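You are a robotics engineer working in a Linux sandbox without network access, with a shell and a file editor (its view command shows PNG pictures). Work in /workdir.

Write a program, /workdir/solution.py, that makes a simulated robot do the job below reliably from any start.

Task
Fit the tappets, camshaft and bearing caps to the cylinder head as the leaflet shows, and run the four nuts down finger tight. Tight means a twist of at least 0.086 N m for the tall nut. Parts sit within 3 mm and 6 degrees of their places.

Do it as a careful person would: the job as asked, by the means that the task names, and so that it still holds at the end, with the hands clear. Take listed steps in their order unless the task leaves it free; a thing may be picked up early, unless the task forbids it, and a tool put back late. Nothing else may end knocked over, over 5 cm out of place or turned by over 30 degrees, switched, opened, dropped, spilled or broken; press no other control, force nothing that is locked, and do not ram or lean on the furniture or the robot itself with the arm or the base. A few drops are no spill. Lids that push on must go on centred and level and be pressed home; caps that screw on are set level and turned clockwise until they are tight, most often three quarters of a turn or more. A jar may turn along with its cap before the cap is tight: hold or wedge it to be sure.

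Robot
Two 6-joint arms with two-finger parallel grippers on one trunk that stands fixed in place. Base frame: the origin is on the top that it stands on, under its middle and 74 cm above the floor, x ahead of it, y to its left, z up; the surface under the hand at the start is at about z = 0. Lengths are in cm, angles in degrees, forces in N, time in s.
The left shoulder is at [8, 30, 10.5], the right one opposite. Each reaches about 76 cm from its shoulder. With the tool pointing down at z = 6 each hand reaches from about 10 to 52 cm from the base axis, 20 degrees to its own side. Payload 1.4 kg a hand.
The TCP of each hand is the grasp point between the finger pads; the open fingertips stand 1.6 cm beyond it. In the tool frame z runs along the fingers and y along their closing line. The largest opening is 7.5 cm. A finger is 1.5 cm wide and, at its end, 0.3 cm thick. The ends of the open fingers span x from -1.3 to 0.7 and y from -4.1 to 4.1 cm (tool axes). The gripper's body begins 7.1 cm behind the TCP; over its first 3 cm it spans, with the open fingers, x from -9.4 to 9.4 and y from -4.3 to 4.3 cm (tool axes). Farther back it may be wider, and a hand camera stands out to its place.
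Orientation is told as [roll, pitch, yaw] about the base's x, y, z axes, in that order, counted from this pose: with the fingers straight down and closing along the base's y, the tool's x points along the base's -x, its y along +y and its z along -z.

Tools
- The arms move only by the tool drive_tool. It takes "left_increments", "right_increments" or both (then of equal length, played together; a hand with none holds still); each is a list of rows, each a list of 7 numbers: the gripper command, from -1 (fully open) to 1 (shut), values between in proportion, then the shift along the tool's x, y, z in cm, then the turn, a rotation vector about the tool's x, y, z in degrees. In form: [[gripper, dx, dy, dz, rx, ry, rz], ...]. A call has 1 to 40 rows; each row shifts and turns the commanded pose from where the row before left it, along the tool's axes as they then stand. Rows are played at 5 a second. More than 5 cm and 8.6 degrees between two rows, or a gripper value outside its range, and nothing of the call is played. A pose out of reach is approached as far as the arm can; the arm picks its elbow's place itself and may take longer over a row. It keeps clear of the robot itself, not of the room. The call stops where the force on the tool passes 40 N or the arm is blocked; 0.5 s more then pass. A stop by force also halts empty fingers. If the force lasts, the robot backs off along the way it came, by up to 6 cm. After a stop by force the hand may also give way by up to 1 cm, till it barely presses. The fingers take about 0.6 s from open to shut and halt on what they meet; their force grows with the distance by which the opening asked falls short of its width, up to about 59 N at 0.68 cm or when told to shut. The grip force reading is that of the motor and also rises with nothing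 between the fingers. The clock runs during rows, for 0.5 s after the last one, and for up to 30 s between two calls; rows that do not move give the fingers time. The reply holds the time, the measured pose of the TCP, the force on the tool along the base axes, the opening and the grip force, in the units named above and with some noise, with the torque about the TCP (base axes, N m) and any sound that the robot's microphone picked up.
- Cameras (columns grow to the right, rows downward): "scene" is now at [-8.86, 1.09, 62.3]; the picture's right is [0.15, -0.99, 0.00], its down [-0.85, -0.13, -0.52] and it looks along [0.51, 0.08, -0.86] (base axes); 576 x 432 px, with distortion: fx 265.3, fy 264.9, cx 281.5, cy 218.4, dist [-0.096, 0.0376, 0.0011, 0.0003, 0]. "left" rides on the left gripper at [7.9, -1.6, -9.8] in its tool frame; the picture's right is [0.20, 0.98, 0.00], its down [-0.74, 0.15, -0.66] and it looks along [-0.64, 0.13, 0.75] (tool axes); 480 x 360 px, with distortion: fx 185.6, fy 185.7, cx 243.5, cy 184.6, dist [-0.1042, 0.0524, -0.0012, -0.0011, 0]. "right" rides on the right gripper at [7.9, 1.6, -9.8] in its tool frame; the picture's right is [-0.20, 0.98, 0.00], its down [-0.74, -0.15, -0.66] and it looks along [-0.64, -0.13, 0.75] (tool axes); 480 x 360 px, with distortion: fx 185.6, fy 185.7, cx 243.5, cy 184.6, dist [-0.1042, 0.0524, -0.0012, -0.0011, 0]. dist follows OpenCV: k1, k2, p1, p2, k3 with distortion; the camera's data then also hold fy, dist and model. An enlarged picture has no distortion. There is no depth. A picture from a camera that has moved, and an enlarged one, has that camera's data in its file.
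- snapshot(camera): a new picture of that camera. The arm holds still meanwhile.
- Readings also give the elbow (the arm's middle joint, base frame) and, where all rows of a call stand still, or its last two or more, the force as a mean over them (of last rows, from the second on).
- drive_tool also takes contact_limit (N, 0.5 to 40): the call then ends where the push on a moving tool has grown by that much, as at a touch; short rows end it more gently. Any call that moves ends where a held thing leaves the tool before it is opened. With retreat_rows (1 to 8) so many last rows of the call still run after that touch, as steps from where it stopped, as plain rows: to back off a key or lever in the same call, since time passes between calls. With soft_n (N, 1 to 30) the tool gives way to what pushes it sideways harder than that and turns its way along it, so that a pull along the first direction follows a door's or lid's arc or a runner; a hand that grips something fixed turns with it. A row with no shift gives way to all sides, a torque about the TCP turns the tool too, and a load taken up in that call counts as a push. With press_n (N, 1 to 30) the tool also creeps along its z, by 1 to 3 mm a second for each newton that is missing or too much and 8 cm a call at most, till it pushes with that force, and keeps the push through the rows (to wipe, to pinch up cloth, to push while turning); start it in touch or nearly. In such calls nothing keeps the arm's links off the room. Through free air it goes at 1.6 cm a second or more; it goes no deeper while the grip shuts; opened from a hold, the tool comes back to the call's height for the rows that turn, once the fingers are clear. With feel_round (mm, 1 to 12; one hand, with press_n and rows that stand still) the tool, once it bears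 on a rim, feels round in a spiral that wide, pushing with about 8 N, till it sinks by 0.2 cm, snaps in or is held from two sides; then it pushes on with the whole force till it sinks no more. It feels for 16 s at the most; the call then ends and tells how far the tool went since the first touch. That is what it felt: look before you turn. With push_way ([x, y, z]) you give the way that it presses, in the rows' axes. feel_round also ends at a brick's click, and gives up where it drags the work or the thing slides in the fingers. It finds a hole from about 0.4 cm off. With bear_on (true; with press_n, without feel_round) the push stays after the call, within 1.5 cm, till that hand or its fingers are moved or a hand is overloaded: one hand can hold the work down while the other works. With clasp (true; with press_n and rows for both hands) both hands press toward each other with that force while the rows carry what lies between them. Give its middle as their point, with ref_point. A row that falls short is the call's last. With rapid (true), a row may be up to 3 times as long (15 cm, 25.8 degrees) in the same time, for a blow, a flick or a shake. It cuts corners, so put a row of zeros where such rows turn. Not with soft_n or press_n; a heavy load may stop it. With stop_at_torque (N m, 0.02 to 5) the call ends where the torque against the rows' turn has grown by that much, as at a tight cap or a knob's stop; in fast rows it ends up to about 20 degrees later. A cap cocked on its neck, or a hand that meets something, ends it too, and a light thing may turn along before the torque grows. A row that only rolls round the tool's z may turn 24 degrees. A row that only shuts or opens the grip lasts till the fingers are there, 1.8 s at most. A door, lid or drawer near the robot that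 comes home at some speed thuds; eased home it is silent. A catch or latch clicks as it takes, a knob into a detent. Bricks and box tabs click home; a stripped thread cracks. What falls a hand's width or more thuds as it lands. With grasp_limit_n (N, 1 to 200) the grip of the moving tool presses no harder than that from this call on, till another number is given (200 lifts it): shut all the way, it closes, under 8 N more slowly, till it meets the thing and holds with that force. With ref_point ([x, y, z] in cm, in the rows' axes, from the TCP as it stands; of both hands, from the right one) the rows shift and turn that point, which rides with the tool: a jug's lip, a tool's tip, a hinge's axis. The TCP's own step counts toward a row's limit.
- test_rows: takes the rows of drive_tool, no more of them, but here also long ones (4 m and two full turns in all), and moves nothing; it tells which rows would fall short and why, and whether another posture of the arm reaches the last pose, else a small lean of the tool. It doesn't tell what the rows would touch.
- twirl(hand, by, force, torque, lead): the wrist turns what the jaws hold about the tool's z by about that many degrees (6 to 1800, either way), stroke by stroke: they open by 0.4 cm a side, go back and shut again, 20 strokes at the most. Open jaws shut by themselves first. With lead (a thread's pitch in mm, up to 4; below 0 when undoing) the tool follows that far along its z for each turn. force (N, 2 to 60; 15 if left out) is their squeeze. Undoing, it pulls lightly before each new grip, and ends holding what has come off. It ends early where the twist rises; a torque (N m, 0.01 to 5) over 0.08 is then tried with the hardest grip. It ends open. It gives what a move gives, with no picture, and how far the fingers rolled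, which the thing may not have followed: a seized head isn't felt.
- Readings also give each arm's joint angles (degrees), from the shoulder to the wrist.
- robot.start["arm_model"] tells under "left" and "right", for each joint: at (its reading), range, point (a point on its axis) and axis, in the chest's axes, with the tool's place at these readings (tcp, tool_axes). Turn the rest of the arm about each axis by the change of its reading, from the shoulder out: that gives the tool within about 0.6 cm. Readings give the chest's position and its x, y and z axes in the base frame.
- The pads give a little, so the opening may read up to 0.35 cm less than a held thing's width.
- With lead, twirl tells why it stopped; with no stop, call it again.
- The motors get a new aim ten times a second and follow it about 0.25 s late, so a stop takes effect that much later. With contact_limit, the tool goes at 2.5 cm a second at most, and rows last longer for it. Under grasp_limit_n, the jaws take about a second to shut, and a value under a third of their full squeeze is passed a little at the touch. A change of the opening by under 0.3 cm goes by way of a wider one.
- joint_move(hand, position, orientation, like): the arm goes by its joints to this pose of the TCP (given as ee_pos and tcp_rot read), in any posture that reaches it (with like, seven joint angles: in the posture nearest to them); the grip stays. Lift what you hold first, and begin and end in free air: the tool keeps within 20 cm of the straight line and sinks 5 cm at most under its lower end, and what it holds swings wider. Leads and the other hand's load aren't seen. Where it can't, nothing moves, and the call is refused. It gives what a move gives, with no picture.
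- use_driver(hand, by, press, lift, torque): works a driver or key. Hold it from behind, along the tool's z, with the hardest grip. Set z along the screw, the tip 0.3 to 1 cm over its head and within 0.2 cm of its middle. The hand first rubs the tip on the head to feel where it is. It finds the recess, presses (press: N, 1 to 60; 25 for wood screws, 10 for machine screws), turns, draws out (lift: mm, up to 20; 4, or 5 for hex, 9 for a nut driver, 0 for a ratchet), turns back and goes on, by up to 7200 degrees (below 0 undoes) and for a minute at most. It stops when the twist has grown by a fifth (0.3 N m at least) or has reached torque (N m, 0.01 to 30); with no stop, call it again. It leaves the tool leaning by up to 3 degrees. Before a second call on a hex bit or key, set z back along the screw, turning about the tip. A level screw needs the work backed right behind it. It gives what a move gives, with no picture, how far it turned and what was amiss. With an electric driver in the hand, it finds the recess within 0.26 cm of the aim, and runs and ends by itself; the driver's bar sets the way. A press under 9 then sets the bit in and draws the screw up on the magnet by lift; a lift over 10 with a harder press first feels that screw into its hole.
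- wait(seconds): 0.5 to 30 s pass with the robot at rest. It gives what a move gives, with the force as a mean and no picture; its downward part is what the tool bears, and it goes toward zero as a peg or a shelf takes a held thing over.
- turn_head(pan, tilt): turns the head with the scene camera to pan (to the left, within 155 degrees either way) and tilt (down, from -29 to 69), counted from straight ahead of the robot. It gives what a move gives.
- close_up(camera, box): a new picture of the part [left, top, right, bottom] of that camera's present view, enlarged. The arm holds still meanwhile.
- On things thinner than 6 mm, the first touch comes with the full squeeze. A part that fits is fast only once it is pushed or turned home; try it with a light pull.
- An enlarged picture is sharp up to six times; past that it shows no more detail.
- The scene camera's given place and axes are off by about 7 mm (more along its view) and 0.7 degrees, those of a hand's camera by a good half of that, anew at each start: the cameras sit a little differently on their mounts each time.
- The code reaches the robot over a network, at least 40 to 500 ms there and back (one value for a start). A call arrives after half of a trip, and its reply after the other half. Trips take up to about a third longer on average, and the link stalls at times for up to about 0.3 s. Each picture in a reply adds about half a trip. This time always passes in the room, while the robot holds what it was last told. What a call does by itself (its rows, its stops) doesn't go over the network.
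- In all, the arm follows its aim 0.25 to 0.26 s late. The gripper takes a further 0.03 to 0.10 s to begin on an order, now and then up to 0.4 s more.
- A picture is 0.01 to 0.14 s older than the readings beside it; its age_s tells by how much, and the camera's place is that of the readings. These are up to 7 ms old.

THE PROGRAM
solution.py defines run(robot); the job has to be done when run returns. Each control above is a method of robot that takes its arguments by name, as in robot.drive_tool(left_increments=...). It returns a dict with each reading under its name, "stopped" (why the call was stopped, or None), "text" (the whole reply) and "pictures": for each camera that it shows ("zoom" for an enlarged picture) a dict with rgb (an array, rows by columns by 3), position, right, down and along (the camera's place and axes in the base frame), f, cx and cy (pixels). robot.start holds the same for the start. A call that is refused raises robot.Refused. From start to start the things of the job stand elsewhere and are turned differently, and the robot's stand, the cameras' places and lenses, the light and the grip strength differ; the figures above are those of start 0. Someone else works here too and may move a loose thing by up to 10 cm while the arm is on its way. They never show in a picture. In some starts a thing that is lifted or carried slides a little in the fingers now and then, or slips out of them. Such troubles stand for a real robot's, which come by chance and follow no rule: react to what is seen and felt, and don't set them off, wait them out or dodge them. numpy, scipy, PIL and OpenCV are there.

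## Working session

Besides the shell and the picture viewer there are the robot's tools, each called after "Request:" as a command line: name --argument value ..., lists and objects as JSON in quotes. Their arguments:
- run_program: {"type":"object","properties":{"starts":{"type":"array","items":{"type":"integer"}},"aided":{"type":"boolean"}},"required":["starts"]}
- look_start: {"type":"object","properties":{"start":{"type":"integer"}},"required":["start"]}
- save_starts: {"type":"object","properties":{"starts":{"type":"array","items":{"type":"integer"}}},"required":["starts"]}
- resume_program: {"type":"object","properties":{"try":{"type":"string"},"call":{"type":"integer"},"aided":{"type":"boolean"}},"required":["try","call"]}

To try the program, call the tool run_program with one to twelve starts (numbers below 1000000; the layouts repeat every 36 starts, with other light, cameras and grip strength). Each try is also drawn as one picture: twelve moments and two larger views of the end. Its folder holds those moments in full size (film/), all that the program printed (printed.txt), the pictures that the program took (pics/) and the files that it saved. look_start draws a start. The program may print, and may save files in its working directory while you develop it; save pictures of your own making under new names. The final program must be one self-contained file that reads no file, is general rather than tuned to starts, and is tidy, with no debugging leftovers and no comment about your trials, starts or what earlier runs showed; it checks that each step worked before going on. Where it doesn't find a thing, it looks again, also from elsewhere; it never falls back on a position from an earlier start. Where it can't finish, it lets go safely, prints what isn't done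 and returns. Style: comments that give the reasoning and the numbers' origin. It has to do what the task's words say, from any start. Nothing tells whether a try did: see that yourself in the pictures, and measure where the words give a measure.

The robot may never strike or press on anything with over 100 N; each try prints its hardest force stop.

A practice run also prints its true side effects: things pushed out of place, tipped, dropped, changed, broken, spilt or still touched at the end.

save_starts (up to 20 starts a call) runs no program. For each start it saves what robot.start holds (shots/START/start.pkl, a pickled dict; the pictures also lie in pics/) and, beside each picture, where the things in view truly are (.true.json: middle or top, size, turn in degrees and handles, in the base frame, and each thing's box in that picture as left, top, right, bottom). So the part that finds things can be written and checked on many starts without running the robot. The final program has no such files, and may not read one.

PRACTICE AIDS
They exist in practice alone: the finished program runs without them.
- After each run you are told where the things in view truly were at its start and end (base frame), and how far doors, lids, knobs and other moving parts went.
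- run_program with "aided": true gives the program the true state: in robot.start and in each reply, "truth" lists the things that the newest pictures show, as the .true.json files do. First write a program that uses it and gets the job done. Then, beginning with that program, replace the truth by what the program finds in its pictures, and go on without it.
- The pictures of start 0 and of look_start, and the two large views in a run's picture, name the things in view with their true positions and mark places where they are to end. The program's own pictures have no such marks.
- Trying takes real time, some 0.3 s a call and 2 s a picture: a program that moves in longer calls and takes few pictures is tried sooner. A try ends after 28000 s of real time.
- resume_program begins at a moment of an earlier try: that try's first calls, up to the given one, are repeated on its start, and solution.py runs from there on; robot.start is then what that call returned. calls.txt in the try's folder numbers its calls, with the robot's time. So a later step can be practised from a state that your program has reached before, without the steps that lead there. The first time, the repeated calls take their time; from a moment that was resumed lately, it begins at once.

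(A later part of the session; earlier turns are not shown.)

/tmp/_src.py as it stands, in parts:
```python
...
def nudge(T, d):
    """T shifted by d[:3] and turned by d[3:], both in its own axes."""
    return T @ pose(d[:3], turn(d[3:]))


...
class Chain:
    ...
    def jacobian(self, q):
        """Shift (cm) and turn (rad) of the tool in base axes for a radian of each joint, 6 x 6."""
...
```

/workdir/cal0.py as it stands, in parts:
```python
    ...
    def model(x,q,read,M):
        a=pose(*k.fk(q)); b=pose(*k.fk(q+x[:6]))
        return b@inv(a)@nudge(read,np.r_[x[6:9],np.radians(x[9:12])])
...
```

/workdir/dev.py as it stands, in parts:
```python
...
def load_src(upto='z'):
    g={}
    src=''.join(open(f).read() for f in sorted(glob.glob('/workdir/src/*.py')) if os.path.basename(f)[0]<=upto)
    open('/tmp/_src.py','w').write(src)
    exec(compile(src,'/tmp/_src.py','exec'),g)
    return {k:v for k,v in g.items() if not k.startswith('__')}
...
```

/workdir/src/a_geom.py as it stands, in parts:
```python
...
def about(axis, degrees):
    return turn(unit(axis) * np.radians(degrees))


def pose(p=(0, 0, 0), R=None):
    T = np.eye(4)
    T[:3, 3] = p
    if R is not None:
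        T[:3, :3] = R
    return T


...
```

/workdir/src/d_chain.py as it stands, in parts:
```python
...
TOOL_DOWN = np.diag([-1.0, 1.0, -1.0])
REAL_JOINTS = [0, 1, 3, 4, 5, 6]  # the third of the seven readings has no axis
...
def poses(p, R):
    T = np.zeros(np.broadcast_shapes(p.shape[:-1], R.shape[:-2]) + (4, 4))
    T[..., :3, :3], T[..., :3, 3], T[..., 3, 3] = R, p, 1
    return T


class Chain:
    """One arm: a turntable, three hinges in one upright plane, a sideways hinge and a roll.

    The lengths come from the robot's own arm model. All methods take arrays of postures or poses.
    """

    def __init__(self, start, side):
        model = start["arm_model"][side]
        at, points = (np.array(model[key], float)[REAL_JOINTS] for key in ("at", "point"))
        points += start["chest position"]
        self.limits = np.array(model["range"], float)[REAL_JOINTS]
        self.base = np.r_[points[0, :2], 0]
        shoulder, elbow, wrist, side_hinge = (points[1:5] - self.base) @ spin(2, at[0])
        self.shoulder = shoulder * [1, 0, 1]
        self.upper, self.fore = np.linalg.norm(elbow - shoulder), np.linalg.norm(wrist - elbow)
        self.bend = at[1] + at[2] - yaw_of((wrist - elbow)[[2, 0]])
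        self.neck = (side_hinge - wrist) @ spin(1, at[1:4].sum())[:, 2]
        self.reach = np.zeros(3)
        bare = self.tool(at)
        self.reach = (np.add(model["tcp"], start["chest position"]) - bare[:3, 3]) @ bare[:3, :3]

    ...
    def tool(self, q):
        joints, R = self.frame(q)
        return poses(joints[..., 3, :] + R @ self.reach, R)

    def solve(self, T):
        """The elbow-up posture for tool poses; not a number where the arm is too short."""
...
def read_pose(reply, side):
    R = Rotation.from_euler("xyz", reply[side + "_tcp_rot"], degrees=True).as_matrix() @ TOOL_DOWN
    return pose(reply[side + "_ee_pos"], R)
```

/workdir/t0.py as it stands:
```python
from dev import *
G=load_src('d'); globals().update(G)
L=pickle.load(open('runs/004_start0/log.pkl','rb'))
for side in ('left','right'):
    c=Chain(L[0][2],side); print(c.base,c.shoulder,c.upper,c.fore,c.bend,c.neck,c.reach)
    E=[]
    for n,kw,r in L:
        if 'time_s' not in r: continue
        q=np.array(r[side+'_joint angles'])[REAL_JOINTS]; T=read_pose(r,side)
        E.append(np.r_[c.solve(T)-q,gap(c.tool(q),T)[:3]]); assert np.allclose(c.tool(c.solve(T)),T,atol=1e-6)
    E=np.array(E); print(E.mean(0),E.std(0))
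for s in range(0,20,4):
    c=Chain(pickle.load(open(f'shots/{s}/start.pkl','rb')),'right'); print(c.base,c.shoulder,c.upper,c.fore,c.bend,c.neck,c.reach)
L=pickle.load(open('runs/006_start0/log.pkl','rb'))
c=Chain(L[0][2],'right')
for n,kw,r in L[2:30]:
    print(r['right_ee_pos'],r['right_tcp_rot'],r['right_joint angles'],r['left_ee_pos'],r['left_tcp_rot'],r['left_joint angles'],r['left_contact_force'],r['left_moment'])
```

```bash
cd /workdir && python3 -c "
import pickle
st=pickle.load(open('shots/0/start.pkl','rb'))
for k,v in st['arm_model']['left'].items(): print(k,v)
print(st['left_tcp_rot'],st['left_ee_pos'])
L=pickle.load(open('runs/004_start0/log.pkl','rb'))
for n,kw,r in L[::6]:
    if 'time_s' in r: print(r['left_joint angles'],r['left_ee_pos'],r['left_tcp_rot'])
"
```

```text
at [0.54, 25.26, 0.0, 76.52, 79.1, 89.59, 0.61]
range [[-148.0, 173.0], [-88.0, 118.0], [0.0, 0.0], [2.0, 175.0], [-88.0, 88.0], [2.0, 178.0], [-118.0, 118.0]]
point [[6.0, 30.0, -4.09], [8.0, 29.98, 0.0], [8.0, 29.98, 0.0], [19.26, 29.87, 23.88], [44.47, 29.64, 24.75], [48.31, 29.6, 17.29], [44.31, 29.62, 13.82]]
axis [[0.0, 0.0, -1.0], [0.0094, 1.0, 0.0], [0.0, 0.0, 0.0], [0.0094, 1.0, 0.0], [0.0094, 1.0, 0.0], [0.9998, -0.0094, -0.0153], [0.0154, 0.007, 0.9999]]
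slides [False, False, False, False, False, False, False]
tcp [39.7, 29.52, 0.79]
tool_axes [[-0.9999, -0.0013, 0.0154], [-0.0014, 1.0, -0.007], [-0.0154, -0.007, -0.9999]]
[-0.4, 0.9, 0.1] [39.7, 29.52, 11.3]
[0.5, 25.3, 0.0, 76.5, 79.1, 89.6, 0.6] [39.7, 29.52, 11.3] [-0.4, 0.9, 0.1]
[0.6, 25.3, 0.0, 76.5, 79.1, 89.6, 0.6] [39.71, 29.5, 11.3] [-0.4, 0.9, 0.0]
[0.6, 25.3, 0.0, 76.5, 79.1, 89.6, 0.6] [39.71, 29.49, 11.3] [-0.4, 0.9, 0.0]
[0.6, 25.3, 0.0, 76.5, 79.1, 89.6, 0.6] [39.71, 29.49, 11.3] [-0.4, 0.9, 0.0]
[-10.3, 2.2, 0.0, 97.4, 79.2, 89.9, -10.2] [29.82, 35.09, 14.57] [0.1, -1.2, 0.1]
```

```bash
cd /workdir && python3 - <<'EOF'
s=open('src/d_chain.py').read()
s=s.replace('''    The lengths come from the robot's own arm model. All methods take arrays of postures or poses.
    """
''','''    The lengths come from the robot's own arm model. All methods take arrays of postures or poses.
    One arm's readings count some joints the other way round; here both count alike.
    """
''')
s=s.replace('''        at, points = (np.array(model[key], float)[REAL_JOINTS] for key in ("at", "point"))
        points += start["chest position"]
        self.limits = np.array(model["range"], float)[REAL_JOINTS]
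''','''        at, points, axes, limits = (np.array(model[key], float)[REAL_JOINTS]
                                    for key in ("at", "point", "axis", "range"))
        points += start["chest position"]
        tool_axes = np.array(model["tool_axes"], float)
        sense = np.sign([axes[0, 2], 1, 1, 1, axes[4] @ tool_axes[0], axes[5] @ tool_axes[2]])
        middle = np.array([0, 0, 0, 0, 90, 0])
        at = middle + sense * (at - middle)
        self.limits = np.sort(middle + sense * (limits.T - middle), axis=0).T
''')
open('src/d_chain.py','w').write(s)
EOF
sed -i "s/q=np.array(r\[side+'_joint angles'\])\[REAL_JOINTS\];/q=np.array(r[side+'_joint angles'])[REAL_JOINTS]; q=q if side=='right' else q*[-1,1,1,1,-1,-1]+[0,0,0,0,180,0];/" t0.py && python3 t0.py | head -4
cat > e5.py <<'EOF'
def run(robot):
    import pickle
    np.set_printoptions(precision=2,suppress=True,linewidth=200,floatmode='fixed',sign=' ')
    h='right'; k=Chain(robot.start,h); rng=np.random.default_rng(0); S={'r':robot.start,'g':-1}; out={'dither':[],'ff':[]}
    def qm(): return k.solve(read_pose(S['r'],h))
    S['qc']=qm()
    def play(qs,**kw):
        Ts=k.tool(np.array([S['qc']]+list(qs))); S['qc']=np.array(qs[-1])
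        rows=[[S['g']]+[float(v) for v in np.r_[g[:3],np.degrees(g[3:])]] for g in map(gap,Ts,Ts[1:])]
        S['r']=robot.drive_tool(right_increments=rows,**kw); return S['r']
    def line(q,n): return [S['qc']+(q-S['qc'])*(i+1)/n for i in range(n)]
    def down(p,yaw): return k.solve(pose(p,about(Z,yaw)@TOOL_DOWN))
    def extra(): return [l for l in S['r']['text'].split('\n') if not l.startswith(('time_s','left_','right_','chest','head pan'))]
    q1=down([28,-18,12.],30)
    play(line(q1,12))
    delta=np.array([0.22,0.62,0.38,0.25,0.38,0.35])
    def dither(qt,n=8,a=2.0): return play([qt+a*delta*(-1)**j*(1-0.6*j/n) for j in range(n)]+[qt])
    for n,a in ((4,2.0),(8,2.0),(8,3.0),(14,2.0)):
        E=[]
        for i in range(8):
            qt=q1+rng.normal(0,0.6,6); dither(qt,n,a); E.append(np.r_[qt-qm(),k.tool(qm())[:3,3]-k.tool(qt)[:3,3]])
        E=np.array(E); print('dither',n,a,'mean',E.mean(0),'sd',E.std(0)); out['dither'].append(E)
    for n in (1,4):
      for size in (0.3,1.0,3.0):
        E=[]
        for i in range(8):
            qa=qm(); sg=np.where(np.abs(qa-q1)>2,np.sign(q1-qa),rng.choice([-1,1],6)); qt=qa+sg*size*rng.uniform(0.7,1.3,6)
            play(line(qt+sg*delta,n)); E.append(np.r_[(qt-qm())*sg,k.tool(qm())[:3,3]-k.tool(qt)[:3,3]])
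        E=np.array(E); print('ff',n,size,'short',E.mean(0),'sd',E.std(0)); out['ff'].append(E)
    q2=down([30,-22,4.],20); play(line(q2,10)); S['g']=1; dither(q2); print('hover err',k.tool(qm())[:3,3]-k.tool(q2)[:3,3])
    def probe(name,**kw):
        qa=S['qc']; P=k.tool(qa); P[2,3]-=kw.pop('d',4)
        play(line(k.solve(P),kw.pop('n',8)),**kw); r=S['r']; T=read_pose(r,h); print(name,r['stopped'],T[:3,3],r[h+'_contact_force'],extra())
        S['qc']=qm(); U=T.copy(); U[:3,3]=k.tool(q2)[:3,3]; play(line(q2,4)); dither(q2); print('   cmd offset after',k.tool(qm())[:3,3]-k.tool(q2)[:3,3],qm()-q2)
        S['qc']=qm(); dither(q2)
    probe('limit5',contact_limit=5)
    probe('limit5',contact_limit=5,n=20)
    probe('limit2',contact_limit=2,n=20)
    probe('limit10',contact_limit=10)
    probe('press5',press_n=5,d=1.5,n=10)
    probe('press15',press_n=15,d=1.5,n=10)
    pickle.dump(out,open('out.pkl','wb'))
EOF
cat src/a_geom.py src/d_chain.py e5.py > solution.py
```

```text
[ 6. 30.  0.] [ 2.   -0.   10.52] 26.401782136817964 25.226055973932986 13.756417457387698 7.400141108329785 [ 4.41  0.   16.63]
[-0.    0.    0.03 -0.02  0.01 -0.01  0.   -0.    0.01] [0.03 0.04 0.07 0.05 0.02 0.03 0.02 0.02 0.02]
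[  6. -30.   0.] [ 2.    0.   10.52] 26.39974810485888 25.222313533853313 13.759813557167902 7.400817439724318 [ 4.4  -0.   16.63]
[-0.01 -0.03  0.08 -0.06 -0.01 -0.01  0.   -0.    0.02] [0.04 0.05 0.06 0.04 0.03 0.03 0.02 0.02 0.02]
```

Request:
run_program --starts '[0,1]'

```text
start 0: the program crashed; ended at 109 s after 50 calls; force stops 0; side effects: none; picture: runs/007_start0/film.png
truly, at the start (base frame, cm): small black tappet middle [30.5, -31.6, 1.3], turned 115.0 degrees; large bright tappet middle [40.4, -19.7, 1.3], turned 8.0 degrees; small black tappet middle [45.5, 30.3, 1.3], turned -165.0 degrees; bearing cap middle [16.4, 13.5, 0.9], turned 9.0 degrees; bearing cap middle [44.7, -34.1, 0.9], turned -100.0 degrees; camshaft middle [44.0, 5.7, 3.7], turned -90.0 degrees; tall nut middle [33.2, 26.0, 0.7], turned 112.0 degrees; tall nut middle [21.5, 31.1, 0.7], turned -91.0 degrees; tall nut middle [37.2, -14.6, 0.7], turned -3.0 degrees; tall nut middle [17.3, -1.7, 0.7], turned 81.0 degrees; leaflet middle [61.8, 1.2, 13.3], turned -87.0 degrees
truly, at the end (base frame, cm): small black tappet middle [30.5, -31.6, 1.3], turned 115.0 degrees; large bright tappet middle [40.4, -19.7, 1.3], turned 8.0 degrees; small black tappet middle [45.5, 30.3, 1.3], turned -165.0 degrees; bearing cap middle [16.4, 13.5, 0.9], turned 9.0 degrees; bearing cap middle [44.7, -34.1, 0.9], turned -100.0 degrees; camshaft middle [44.0, 5.7, 3.7], turned -90.0 degrees; tall nut middle [33.2, 26.0, 0.7], turned 112.0 degrees; tall nut middle [21.5, 31.1, 0.7], turned -91.0 degrees; tall nut middle [37.2, -14.6, 0.7], turned -3.0 degrees; tall nut middle [17.3, -1.7, 0.7], turned 81.0 degrees; leaflet middle [61.8, 1.2, 13.3], turned -87.0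 degrees
dither 4 2.0 mean [ 0.11 -0.07 -0.15 -0.00 -0.02  0.10 -0.03 -0.08 -0.09] sd [ 0.15  0.13  0.20  0.08  0.08  0.11  0.09  0.07  0.06]
dither 8 2.0 mean [ 0.04 -0.05 -0.15  0.03  0.00  0.01 -0.04 -0.04 -0.08] sd [ 0.08  0.16  0.17  0.09  0.07  0.10  0.07  0.06  0.07]
dither 8 3.0 mean [ 0.02  0.05 -0.22  0.16  0.09  0.13 -0.03 -0.01 -0.07] sd [ 0.10  0.09  0.15  0.11  0.08  0.16  0.07  0.06  0.05]
dither 14 2.0 mean [-0.06 -0.02 -0.01  0.03 -0.05  0.01 -0.00  0.02 -0.02] sd [ 0.17  0.09  0.11  0.11  0.05  0.18  0.07  0.06  0.05]
ff 1 0.3 short [-0.01 -0.04  0.11  0.03  0.00  0.02 -0.05 -0.03 -0.06] sd [ 0.04  0.21  0.12  0.14  0.07  0.08  0.05  0.05  0.06]
ff 1 1.0 short [-0.04  0.10  0.09  0.01  0.01 -0.01 -0.00 -0.02  0.02] sd [ 0.11  0.13  0.18  0.20  0.10  0.20  0.08  0.07  0.07]
Traceback (most recent call last):
  File "solution.py", line 259, in run
    play(line(qt+sg*delta,n)); E.append(np.r_[(qt-qm())*sg,k.tool(qm())[:3,3]-k.tool(qt)[:3,3]])
    ~~~~^^^^^^^^^^^^^^^^^^^^^
  File "solution.py", line 241, in play
    S['r']=robot.drive_tool(right_increments=rows,**kw); return S['r']
           ~~~~~~~~~~~~~~~~^^^^^^^^^^^^^^^^^^^^^^^^^^^^
Refused: row 1 steps farther than a row can; nothing moved

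start 1: the program crashed; ended at 118 s after 54 calls; force stops 0; side effects: none; picture: runs/007_start1/film.png
truly, at the start (base frame, cm): small black tappet middle [51.3, -20.8, 1.3], turned 50.0 degrees; large bright tappet middle [43.7, -16.5, 1.3], turned -149.0 degrees; small black tappet middle [44.3, 27.4, 1.3], turned -135.0 degrees; bearing cap middle [39.9, 39.3, 0.9], turned -166.0 degrees; bearing cap middle [13.8, -11.6, 0.9], turned 13.0 degrees; camshaft middle [44.0, 0.7, 3.7], turned -90.0 degrees; tall nut middle [32.0, 31.9, 0.7], turned -92.0 degrees; tall nut middle [15.6, 22.6, 0.7], turned 96.0 degrees; tall nut middle [19.4, -9.1, 0.7], turned 158.0 degrees; tall nut middle [14.3, -20.1, 0.7], turned 30.0 degrees; leaflet middle [63.3, 4.2, 13.3], turned -93.0 degrees
truly, at the end (base frame, cm): small black tappet middle [51.3, -20.8, 1.3], turned 50.0 degrees; large bright tappet middle [43.7, -16.5, 1.3], turned -149.0 degrees; small black tappet middle [44.3, 27.4, 1.3], turned -135.0 degrees; bearing cap middle [39.9, 39.3, 0.9], turned -166.0 degrees; bearing cap middle [13.8, -11.6, 0.9], turned 13.0 degrees; camshaft middle [44.0, 0.7, 3.7], turned -90.0 degrees; tall nut middle [32.0, 31.9, 0.7], turned -92.0 degrees; tall nut middle [15.6, 22.6, 0.7], turned 96.0 degrees; tall nut middle [19.4, -9.1, 0.7], turned 158.0 degrees; tall nut middle [14.3, -20.1, 0.7], turned 30.0 degrees; leaflet middle [63.3, 4.2, 13.3], turned -93.0 degrees
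dither 4 2.0 mean [ 0.04 -0.17 -0.04 -0.09  0.02  0.12 -0.03 -0.04 -0.08] sd [ 0.08  0.11  0.17  0.17  0.08  0.15  0.11  0.06  0.06]
dither 8 2.0 mean [-0.07 -0.14  0.07 -0.13 -0.06 -0.04 -0.03  0.00 -0.02] sd [ 0.07  0.11  0.11  0.05  0.06  0.10  0.04  0.04  0.03]
dither 8 3.0 mean [-0.05 -0.21  0.11 -0.08  0.04  0.13  0.01  0.03 -0.04] sd [ 0.06  0.12  0.11  0.14  0.05  0.06  0.05  0.03  0.03]
dither 14 2.0 mean [-0.02 -0.20  0.08 -0.04  0.03  0.03  0.01  0.02 -0.05] sd [ 0.10  0.09  0.13  0.08  0.05  0.12  0.06  0.04  0.04]
ff 1 0.3 short [-0.06 -0.09  0.04  0.13  0.02  0.06  0.00  0.02 -0.03] sd [ 0.09  0.25  0.17  0.12  0.09  0.08  0.07  0.06  0.06]
ff 1 1.0 short [ 0.04 -0.00  0.16  0.17  0.01  0.00  0.03  0.02 -0.03] sd [ 0.10  0.30  0.18  0.17  0.13  0.09  0.08  0.08  0.08]
Traceback (most recent call last):
  File "solution.py", line 259, in run
    play(line(qt+sg*delta,n)); E.append(np.r_[(qt-qm())*sg,k.tool(qm())[:3,3]-k.tool(qt)[:3,3]])
    ~~~~^^^^^^^^^^^^^^^^^^^^^
  File "solution.py", line 241, in play
    S['r']=robot.drive_tool(right_increments=rows,**kw); return S['r']
           ~~~~~~~~~~~~~~~~^^^^^^^^^^^^^^^^^^^^^^^^^^^^
Refused: row 1 steps farther than a row can; nothing moved
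```

```bash
cd /workdir && python3 - <<'EOF'
s=open('e5.py').read()
a=s.index("    for n,a in ((4,2.0)"); b=s.index("    q2=down(")
s=s[:a]+'''    for n in (3,8):
      for size in (1.0,2.5):
        E=[]
        for i in range(6):
            qa=qm(); sg=np.where(np.abs(qa-q1)>1,np.sign(q1-qa),rng.choice([-1,1],6)); qt=qa+sg*size*rng.uniform(0.7,1.3,6)
            play(line(qt+sg*delta,n)); E.append(np.r_[(qt-qm())*sg,k.tool(qm())[:3,3]-k.tool(qt)[:3,3]])
        E=np.array(E); print('ff',n,size,'short',E.mean(0),'sd',E.std(0)); out['ff'].append(E)
'''+s[b:]
s=s.replace("q2=down([30,-22,4.],20); play(line(q2,10))","q2=down([27,-20,4.],20); play(line(q2,12))")
s=s.replace("    pickle.dump(out","""    probe('plain',d=3.5,n=10)
    probe('feel',press_n=8,feel_round=3,d=0,n=2)
    pickle.dump(out""")
open('e5.py','w').write(s)
EOF
cat src/a_geom.py src/d_chain.py e5.py > solution.py
```

```text
(no output)
```

Request:
run_program --starts '[0]'

```text
start 0: the program ran to its end; ended at 150 s after 59 calls; force stops 0; side effects: none; picture: runs/008_start0/film.png
truly, at the start (base frame, cm): small black tappet middle [30.5, -31.6, 1.3], turned 115.0 degrees; large bright tappet middle [40.4, -19.7, 1.3], turned 8.0 degrees; small black tappet middle [45.5, 30.3, 1.3], turned -165.0 degrees; bearing cap middle [16.4, 13.5, 0.9], turned 9.0 degrees; bearing cap middle [44.7, -34.1, 0.9], turned -100.0 degrees; camshaft middle [44.0, 5.7, 3.7], turned -90.0 degrees; tall nut middle [33.2, 26.0, 0.7], turned 112.0 degrees; tall nut middle [21.5, 31.1, 0.7], turned -91.0 degrees; tall nut middle [37.2, -14.6, 0.7], turned -3.0 degrees; tall nut middle [17.3, -1.7, 0.7], turned 81.0 degrees; leaflet middle [61.8, 1.2, 13.3], turned -87.0 degrees
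truly, at the end (base frame, cm): small black tappet middle [30.5, -31.6, 1.3], turned 115.0 degrees; small black tappet middle [45.5, 30.3, 1.3], turned -165.0 degrees; bearing cap middle [16.4, 13.5, 0.9], turned 9.0 degrees; bearing cap middle [44.7, -34.1, 0.9], turned -100.0 degrees; camshaft middle [44.0, 5.7, 3.7], turned -90.0 degrees; tall nut middle [33.2, 26.0, 0.7], turned 112.0 degrees; tall nut middle [21.5, 31.1, 0.7], turned -91.0 degrees; tall nut middle [37.2, -14.6, 0.7], turned -3.0 degrees; tall nut middle [17.3, -1.7, 0.7], turned 81.0 degrees; leaflet middle [61.8, 1.2, 13.3], turned -87.0 degrees
md offset after [-0.32 -0.24 -0.09] [-0.13  0.11  0.28  0.52  0.03 -0.33]
limit5 stopped in row 16 (right hand): the force on the tool changed by as much as was asked; the commanded pose now lies on the row's line, as far along as the tool got [ 27.36 -19.79   1.61] [-1.2, -0.5, 1.0] ["right joints allow a turn about the tool's z of: [120.0, -130.0]", "stopped in row 16 (right hand): the force on the tool changed by as much as was asked; the commanded pose now lies on the row's line, as far along as the tool got"]
   cmd offset after [-0.26 -0.11 -0.22] [ 0.11  0.45  0.22  0.24  0.13  0.01]
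limit2 stopped in row 2 (right hand): the force on the tool changed by as much as was asked; the commanded pose now lies on the row's line, as far along as the tool got [ 27.27 -19.85   4.15] [1.2, -0.1, 0.0] ["right joints allow a turn about the tool's z of: [120.0, -130.0]", "stopped in row 2 (right hand): the force on the tool changed by as much as was asked; the commanded pose now lies on the row's line, as far along as the tool got"]
   cmd offset after [-0.14 -0.13  0.04] [-0.09 -0.51  0.43 -0.02  0.11  0.11]
limit10 stopped in row 8 (right hand): the force on the tool changed by as much as was asked; the commanded pose now lies on the row's line, as far along as the tool got [ 26.99 -20.03   1.60] [-1.3, -2.1, 1.0] ["right joints allow a turn about the tool's z of: [120.0, -130.0]", "stopped in row 8 (right hand): the force on the tool changed by as much as was asked; the commanded pose now lies on the row's line, as far along as the tool got"]
   cmd offset after [-0.03  0.03 -0.12] [ 0.02  0.15  0.15 -0.21 -0.11  0.02]
press5 None [ 27.34 -19.82   1.54] [0.0, 0.7, 9.2] ["right joints allow a turn about the tool's z of: [120.0, -130.0]"]
   cmd offset after [-0.28 -0.15 -1.18] [-0.06  1.38  1.59 -1.87 -0.08 -0.26]
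press15 None [ 27.33 -19.81   1.47] [2.1, 2.2, 18.8] ["right joints allow a turn about the tool's z of: [120.0, -130.0]"]
   cmd offset after [-0.23 -0.13 -2.24] [-0.11  2.31  3.16 -4.57 -0.07 -0.01]
plain None [ 27.36 -19.90   1.56] [1.8, 0.3, 8.7] ["right joints allow a turn about the tool's z of: [120.0, -130.0]"]
   cmd offset after [-0.48 -0.21 -1.07] [ 0.13  0.67  2.07 -1.82  0.13 -0.07]
feel None [ 27.34 -19.78   1.52] [2.9, 2.0, 11.2] ["right joints allow a turn about the tool's z of: [120.0, -130.0]", 'the right tool went since the first touch: [-0.01, -0.01, 0.0]']
   cmd offset after [-0.31 -0.25 -1.42] [ 0.04  1.29  2.24 -2.61  0.33 -0.26]
```

```bash
cd /workdir && head -c 1200 runs/008_start0/printed.txt; cat > t1.py <<'EOF'
from dev import *
G=load_src('d'); globals().update(G)
for run in ('006_start0','006_start1','004_start0'):
    L=pickle.load(open(f'runs/{run}/log.pkl','rb'))
    c=Chain(L[0][2],'right'); C=read_pose(L[0][2],'right'); A=[];B=[]
    for n,kw,r in L[1:]:
        if 'right_increments' not in kw: continue
        for row in kw['right_increments']: C=nudge(C,np.r_[row[1:4],np.radians(row[4:])])
        q=c.solve(read_pose(r,'right')); J=c.jacobian(q); J[:3]/=100
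        A.append(c.solve(C)-q); B.append(J.T@np.r_[r['right_contact_force'],r['right_moment']])
    A=np.array(A);B=np.array(B)
    for j in range(6):
        p=np.polyfit(np.radians(A[:,j]),B[:,j],1); print(run,j,p,np.std(B[:,j]-np.polyval(p,np.radians(A[:,j]))).round(3),B[:,j].std().round(3))
EOF
python3 t1.py
```

```text
ff 3 1.0 short [ 0.00  0.11  0.19  0.10 -0.02  0.02 -0.07 -0.06 -0.09] sd [ 0.08  0.15  0.24  0.14  0.08  0.14  0.06  0.05  0.08]
ff 3 2.5 short [-0.04 -0.11  0.14  0.10 -0.06  0.13 -0.11 -0.01 -0.02] sd [ 0.16  0.20  0.27  0.15  0.11  0.25  0.08  0.06  0.08]
ff 8 1.0 short [-0.03 -0.02  0.15  0.15  0.11  0.04 -0.03 -0.04 -0.07] sd [ 0.09  0.14  0.24  0.08  0.16  0.13  0.07  0.05  0.08]
ff 8 2.5 short [-0.00 -0.10  0.27  0.07  0.00 -0.00 -0.10  0.00 -0.08] sd [ 0.09  0.08  0.28  0.16  0.06  0.14  0.08  0.04  0.09]
hover err [-0.20  0.01 -0.00]
limit5 stopped in row 8 (right hand): the force on the tool changed by as much as was asked; the commanded pose now lies on the row's line, as far along as the tool got [ 27.23 -19.85   1.61] [-1.7, 0.7, 0.0] ["right joints allow a turn about the tool's z of: [120.0, -130.0]", "stopped in row 8 (right hand): the force on the tool changed by as much as was asked; the commanded pose now lies on the row's line, as far along as the tool got"]
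   cmd offset after [-0.32 -0.24 -0.09] [-0.13  0.11  0.28  0.52  0.03 -0.33]
limit5 stopped in row 16 (right hand): the force on the tool changed by as much as was asked; the commanded pose now lies on the 006_start0 0 [-30.59   0.03] 0.151 0.18
006_start0 1 [-32.5    0.07] 0.317 0.457
006_start0 2 [-51.83   0.07] 0.796 0.847
006_start0 3 [-4.86 -0.01] 0.526 0.526
006_start0 4 [9.27 0.  ] 0.076 0.092
006_start0 5 [-6.25  0.01] 0.045 0.056
006_start1 0 [-32.45   0.02] 0.161 0.184
006_start1 1 [-30.89   0.02] 0.31 0.423
006_start1 2 [-53.99  -0.03] 0.722 0.791
006_start1 3 [18.77 -0.04] 0.48 0.489
006_start1 4 [ 6.52 -0.01] 0.085 0.095
006_start1 5 [-7.73  0.01] 0.045 0.066
004_start0 0 [-6.35 -0.12] 0.289 0.29
004_start0 1 [18.57  0.36] 1.209 1.236
004_start0 2 [-168.14   -0.2 ] 1.936 2.451
004_start0 3 [-130.65    0.23] 1.773 1.873
004_start0 4 [-2.54 -0.  ] 0.101 0.102
004_start0 5 [-8.3   0.08] 0.154 0.163
```

```bash
cd /workdir && ls runs/002_start0/pics runs/003_start0/pics runs/004_start0/pics | head -100; python3 -c "
import pickle
print({k:round(float(v),3) for k,v in pickle.load(open('/tmp/D2.pkl','rb'))[0].items()})"; cat mont.py
```

```text
runs/002_start0/pics:
000_left.json
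000_left.png
000_right.json
000_right.png
000_scene.json
000_scene.png
001_zoom.json
001_zoom.png
002_zoom.json
002_zoom.png
003_zoom.json
003_zoom.png
004_zoom.json
004_zoom.png
005_zoom.json
005_zoom.png
006_zoom.json
006_zoom.png
007_zoom.json
007_zoom.png
008_zoom.json
008_zoom.png
009_zoom.json
009_zoom.png
010_zoom.json
010_zoom.png
011_zoom.json
011_zoom.png
013_right.json
013_right.png

runs/003_start0/pics:
000_left.json
000_left.png
000_right.json
000_right.png
000_scene.json
000_scene.png
021_zoom.json
021_zoom.png
022_zoom.json
022_zoom.png
025_zoom.json
025_zoom.png
026_zoom.json
026_zoom.png
028_zoom.json
028_zoom.png
029_zoom.json
029_zoom.png
031_zoom.json
031_zoom.png
033_zoom.json
033_zoom.png
035_zoom.json
035_zoom.png
036_zoom.json
036_zoom.png
038_zoom.json
038_zoom.png
040_zoom.json
040_zoom.png
042_zoom.json
042_zoom.png
043_zoom.json
043_zoom.png
044_scene.json
044_scene.png

runs/004_start0/pics:
000_left.json
000_left.png
000_right.json
000_right.png
000_scene.json
000_scene.png
003_right.json
003_right.png
004_zoom.json
004_zoom.png
005_zoom.json
005_zoom.png
008_right.json
008_right.png
009_zoom.json
009_zoom.png
010_zoom.json
010_zoom.png
013_right.json
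013_right.png
014_zoom.json
014_zoom.png
015_zoom.json
015_zoom.png
017_right.json
017_right.png
019_zoom.json
019_zoom.png
020_zoom.json
{'px': 5.992, 'px0': -5.994, 'pz0': 0.207, 'py0': -15.008, 'py1': 17.492, 'pz': 0.708, 'bx0': -5.564, 'bx': 5.595, 'by0': -12.386, 'by1': 15.195, 'bz': 5.093, 'br': 1.5, 'kx': 3.484, 'kx0': -3.484, 'ky0': 12.112, 'ky1': 13.882, 'dz': 6.088, 'rz': 7.375, 'rl': 1.495, 'rs': 1.239, 'wall': 0.503, 'b2': 2.395, 'b1': 9.606, 'dot': 0.297, 'dotz': 6.093, 'tx': 4.077, 'ty': 6.0, 'tw': 1.071, 'tz': 10.0, 'sad': 1.16, 'sx': 2.8, 'sr': 0.495, 'sz': 13.059, 'sc': 0.398}
import sys
from PIL import Image, ImageDraw
def mont(out, files, cols=3, scale=1.0, label=True):
    ims=[Image.open(f).convert('RGB') for f in files]
    if scale!=1: ims=[i.resize((int(i.width*scale),int(i.height*scale)),Image.LANCZOS) for i in ims]
    w=max(i.width for i in ims); h=max(i.height for i in ims)
    rows=(len(ims)+cols-1)//cols
    W=Image.new('RGB',(w*cols,h*rows))
    d=ImageDraw.Draw(W)
    for k,i in enumerate(ims):
        W.paste(i,((k%cols)*w,(k//cols)*h))
        if label: d.text(((k%cols)*w+3,(k//cols)*h+3),'/'.join(files[k].split('/')[-3::2]),fill=(255,255,0))
    W.save(out)
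if __name__=='__main__':
    mont(sys.argv[1], sys.argv[4:], int(sys.argv[2]), float(sys.argv[3]))
```

```bash
cd /workdir && python3 mont.py v/a.png 3 1 runs/002_start0/pics/00[1-9]_zoom.png
```

```text
(no output)
```

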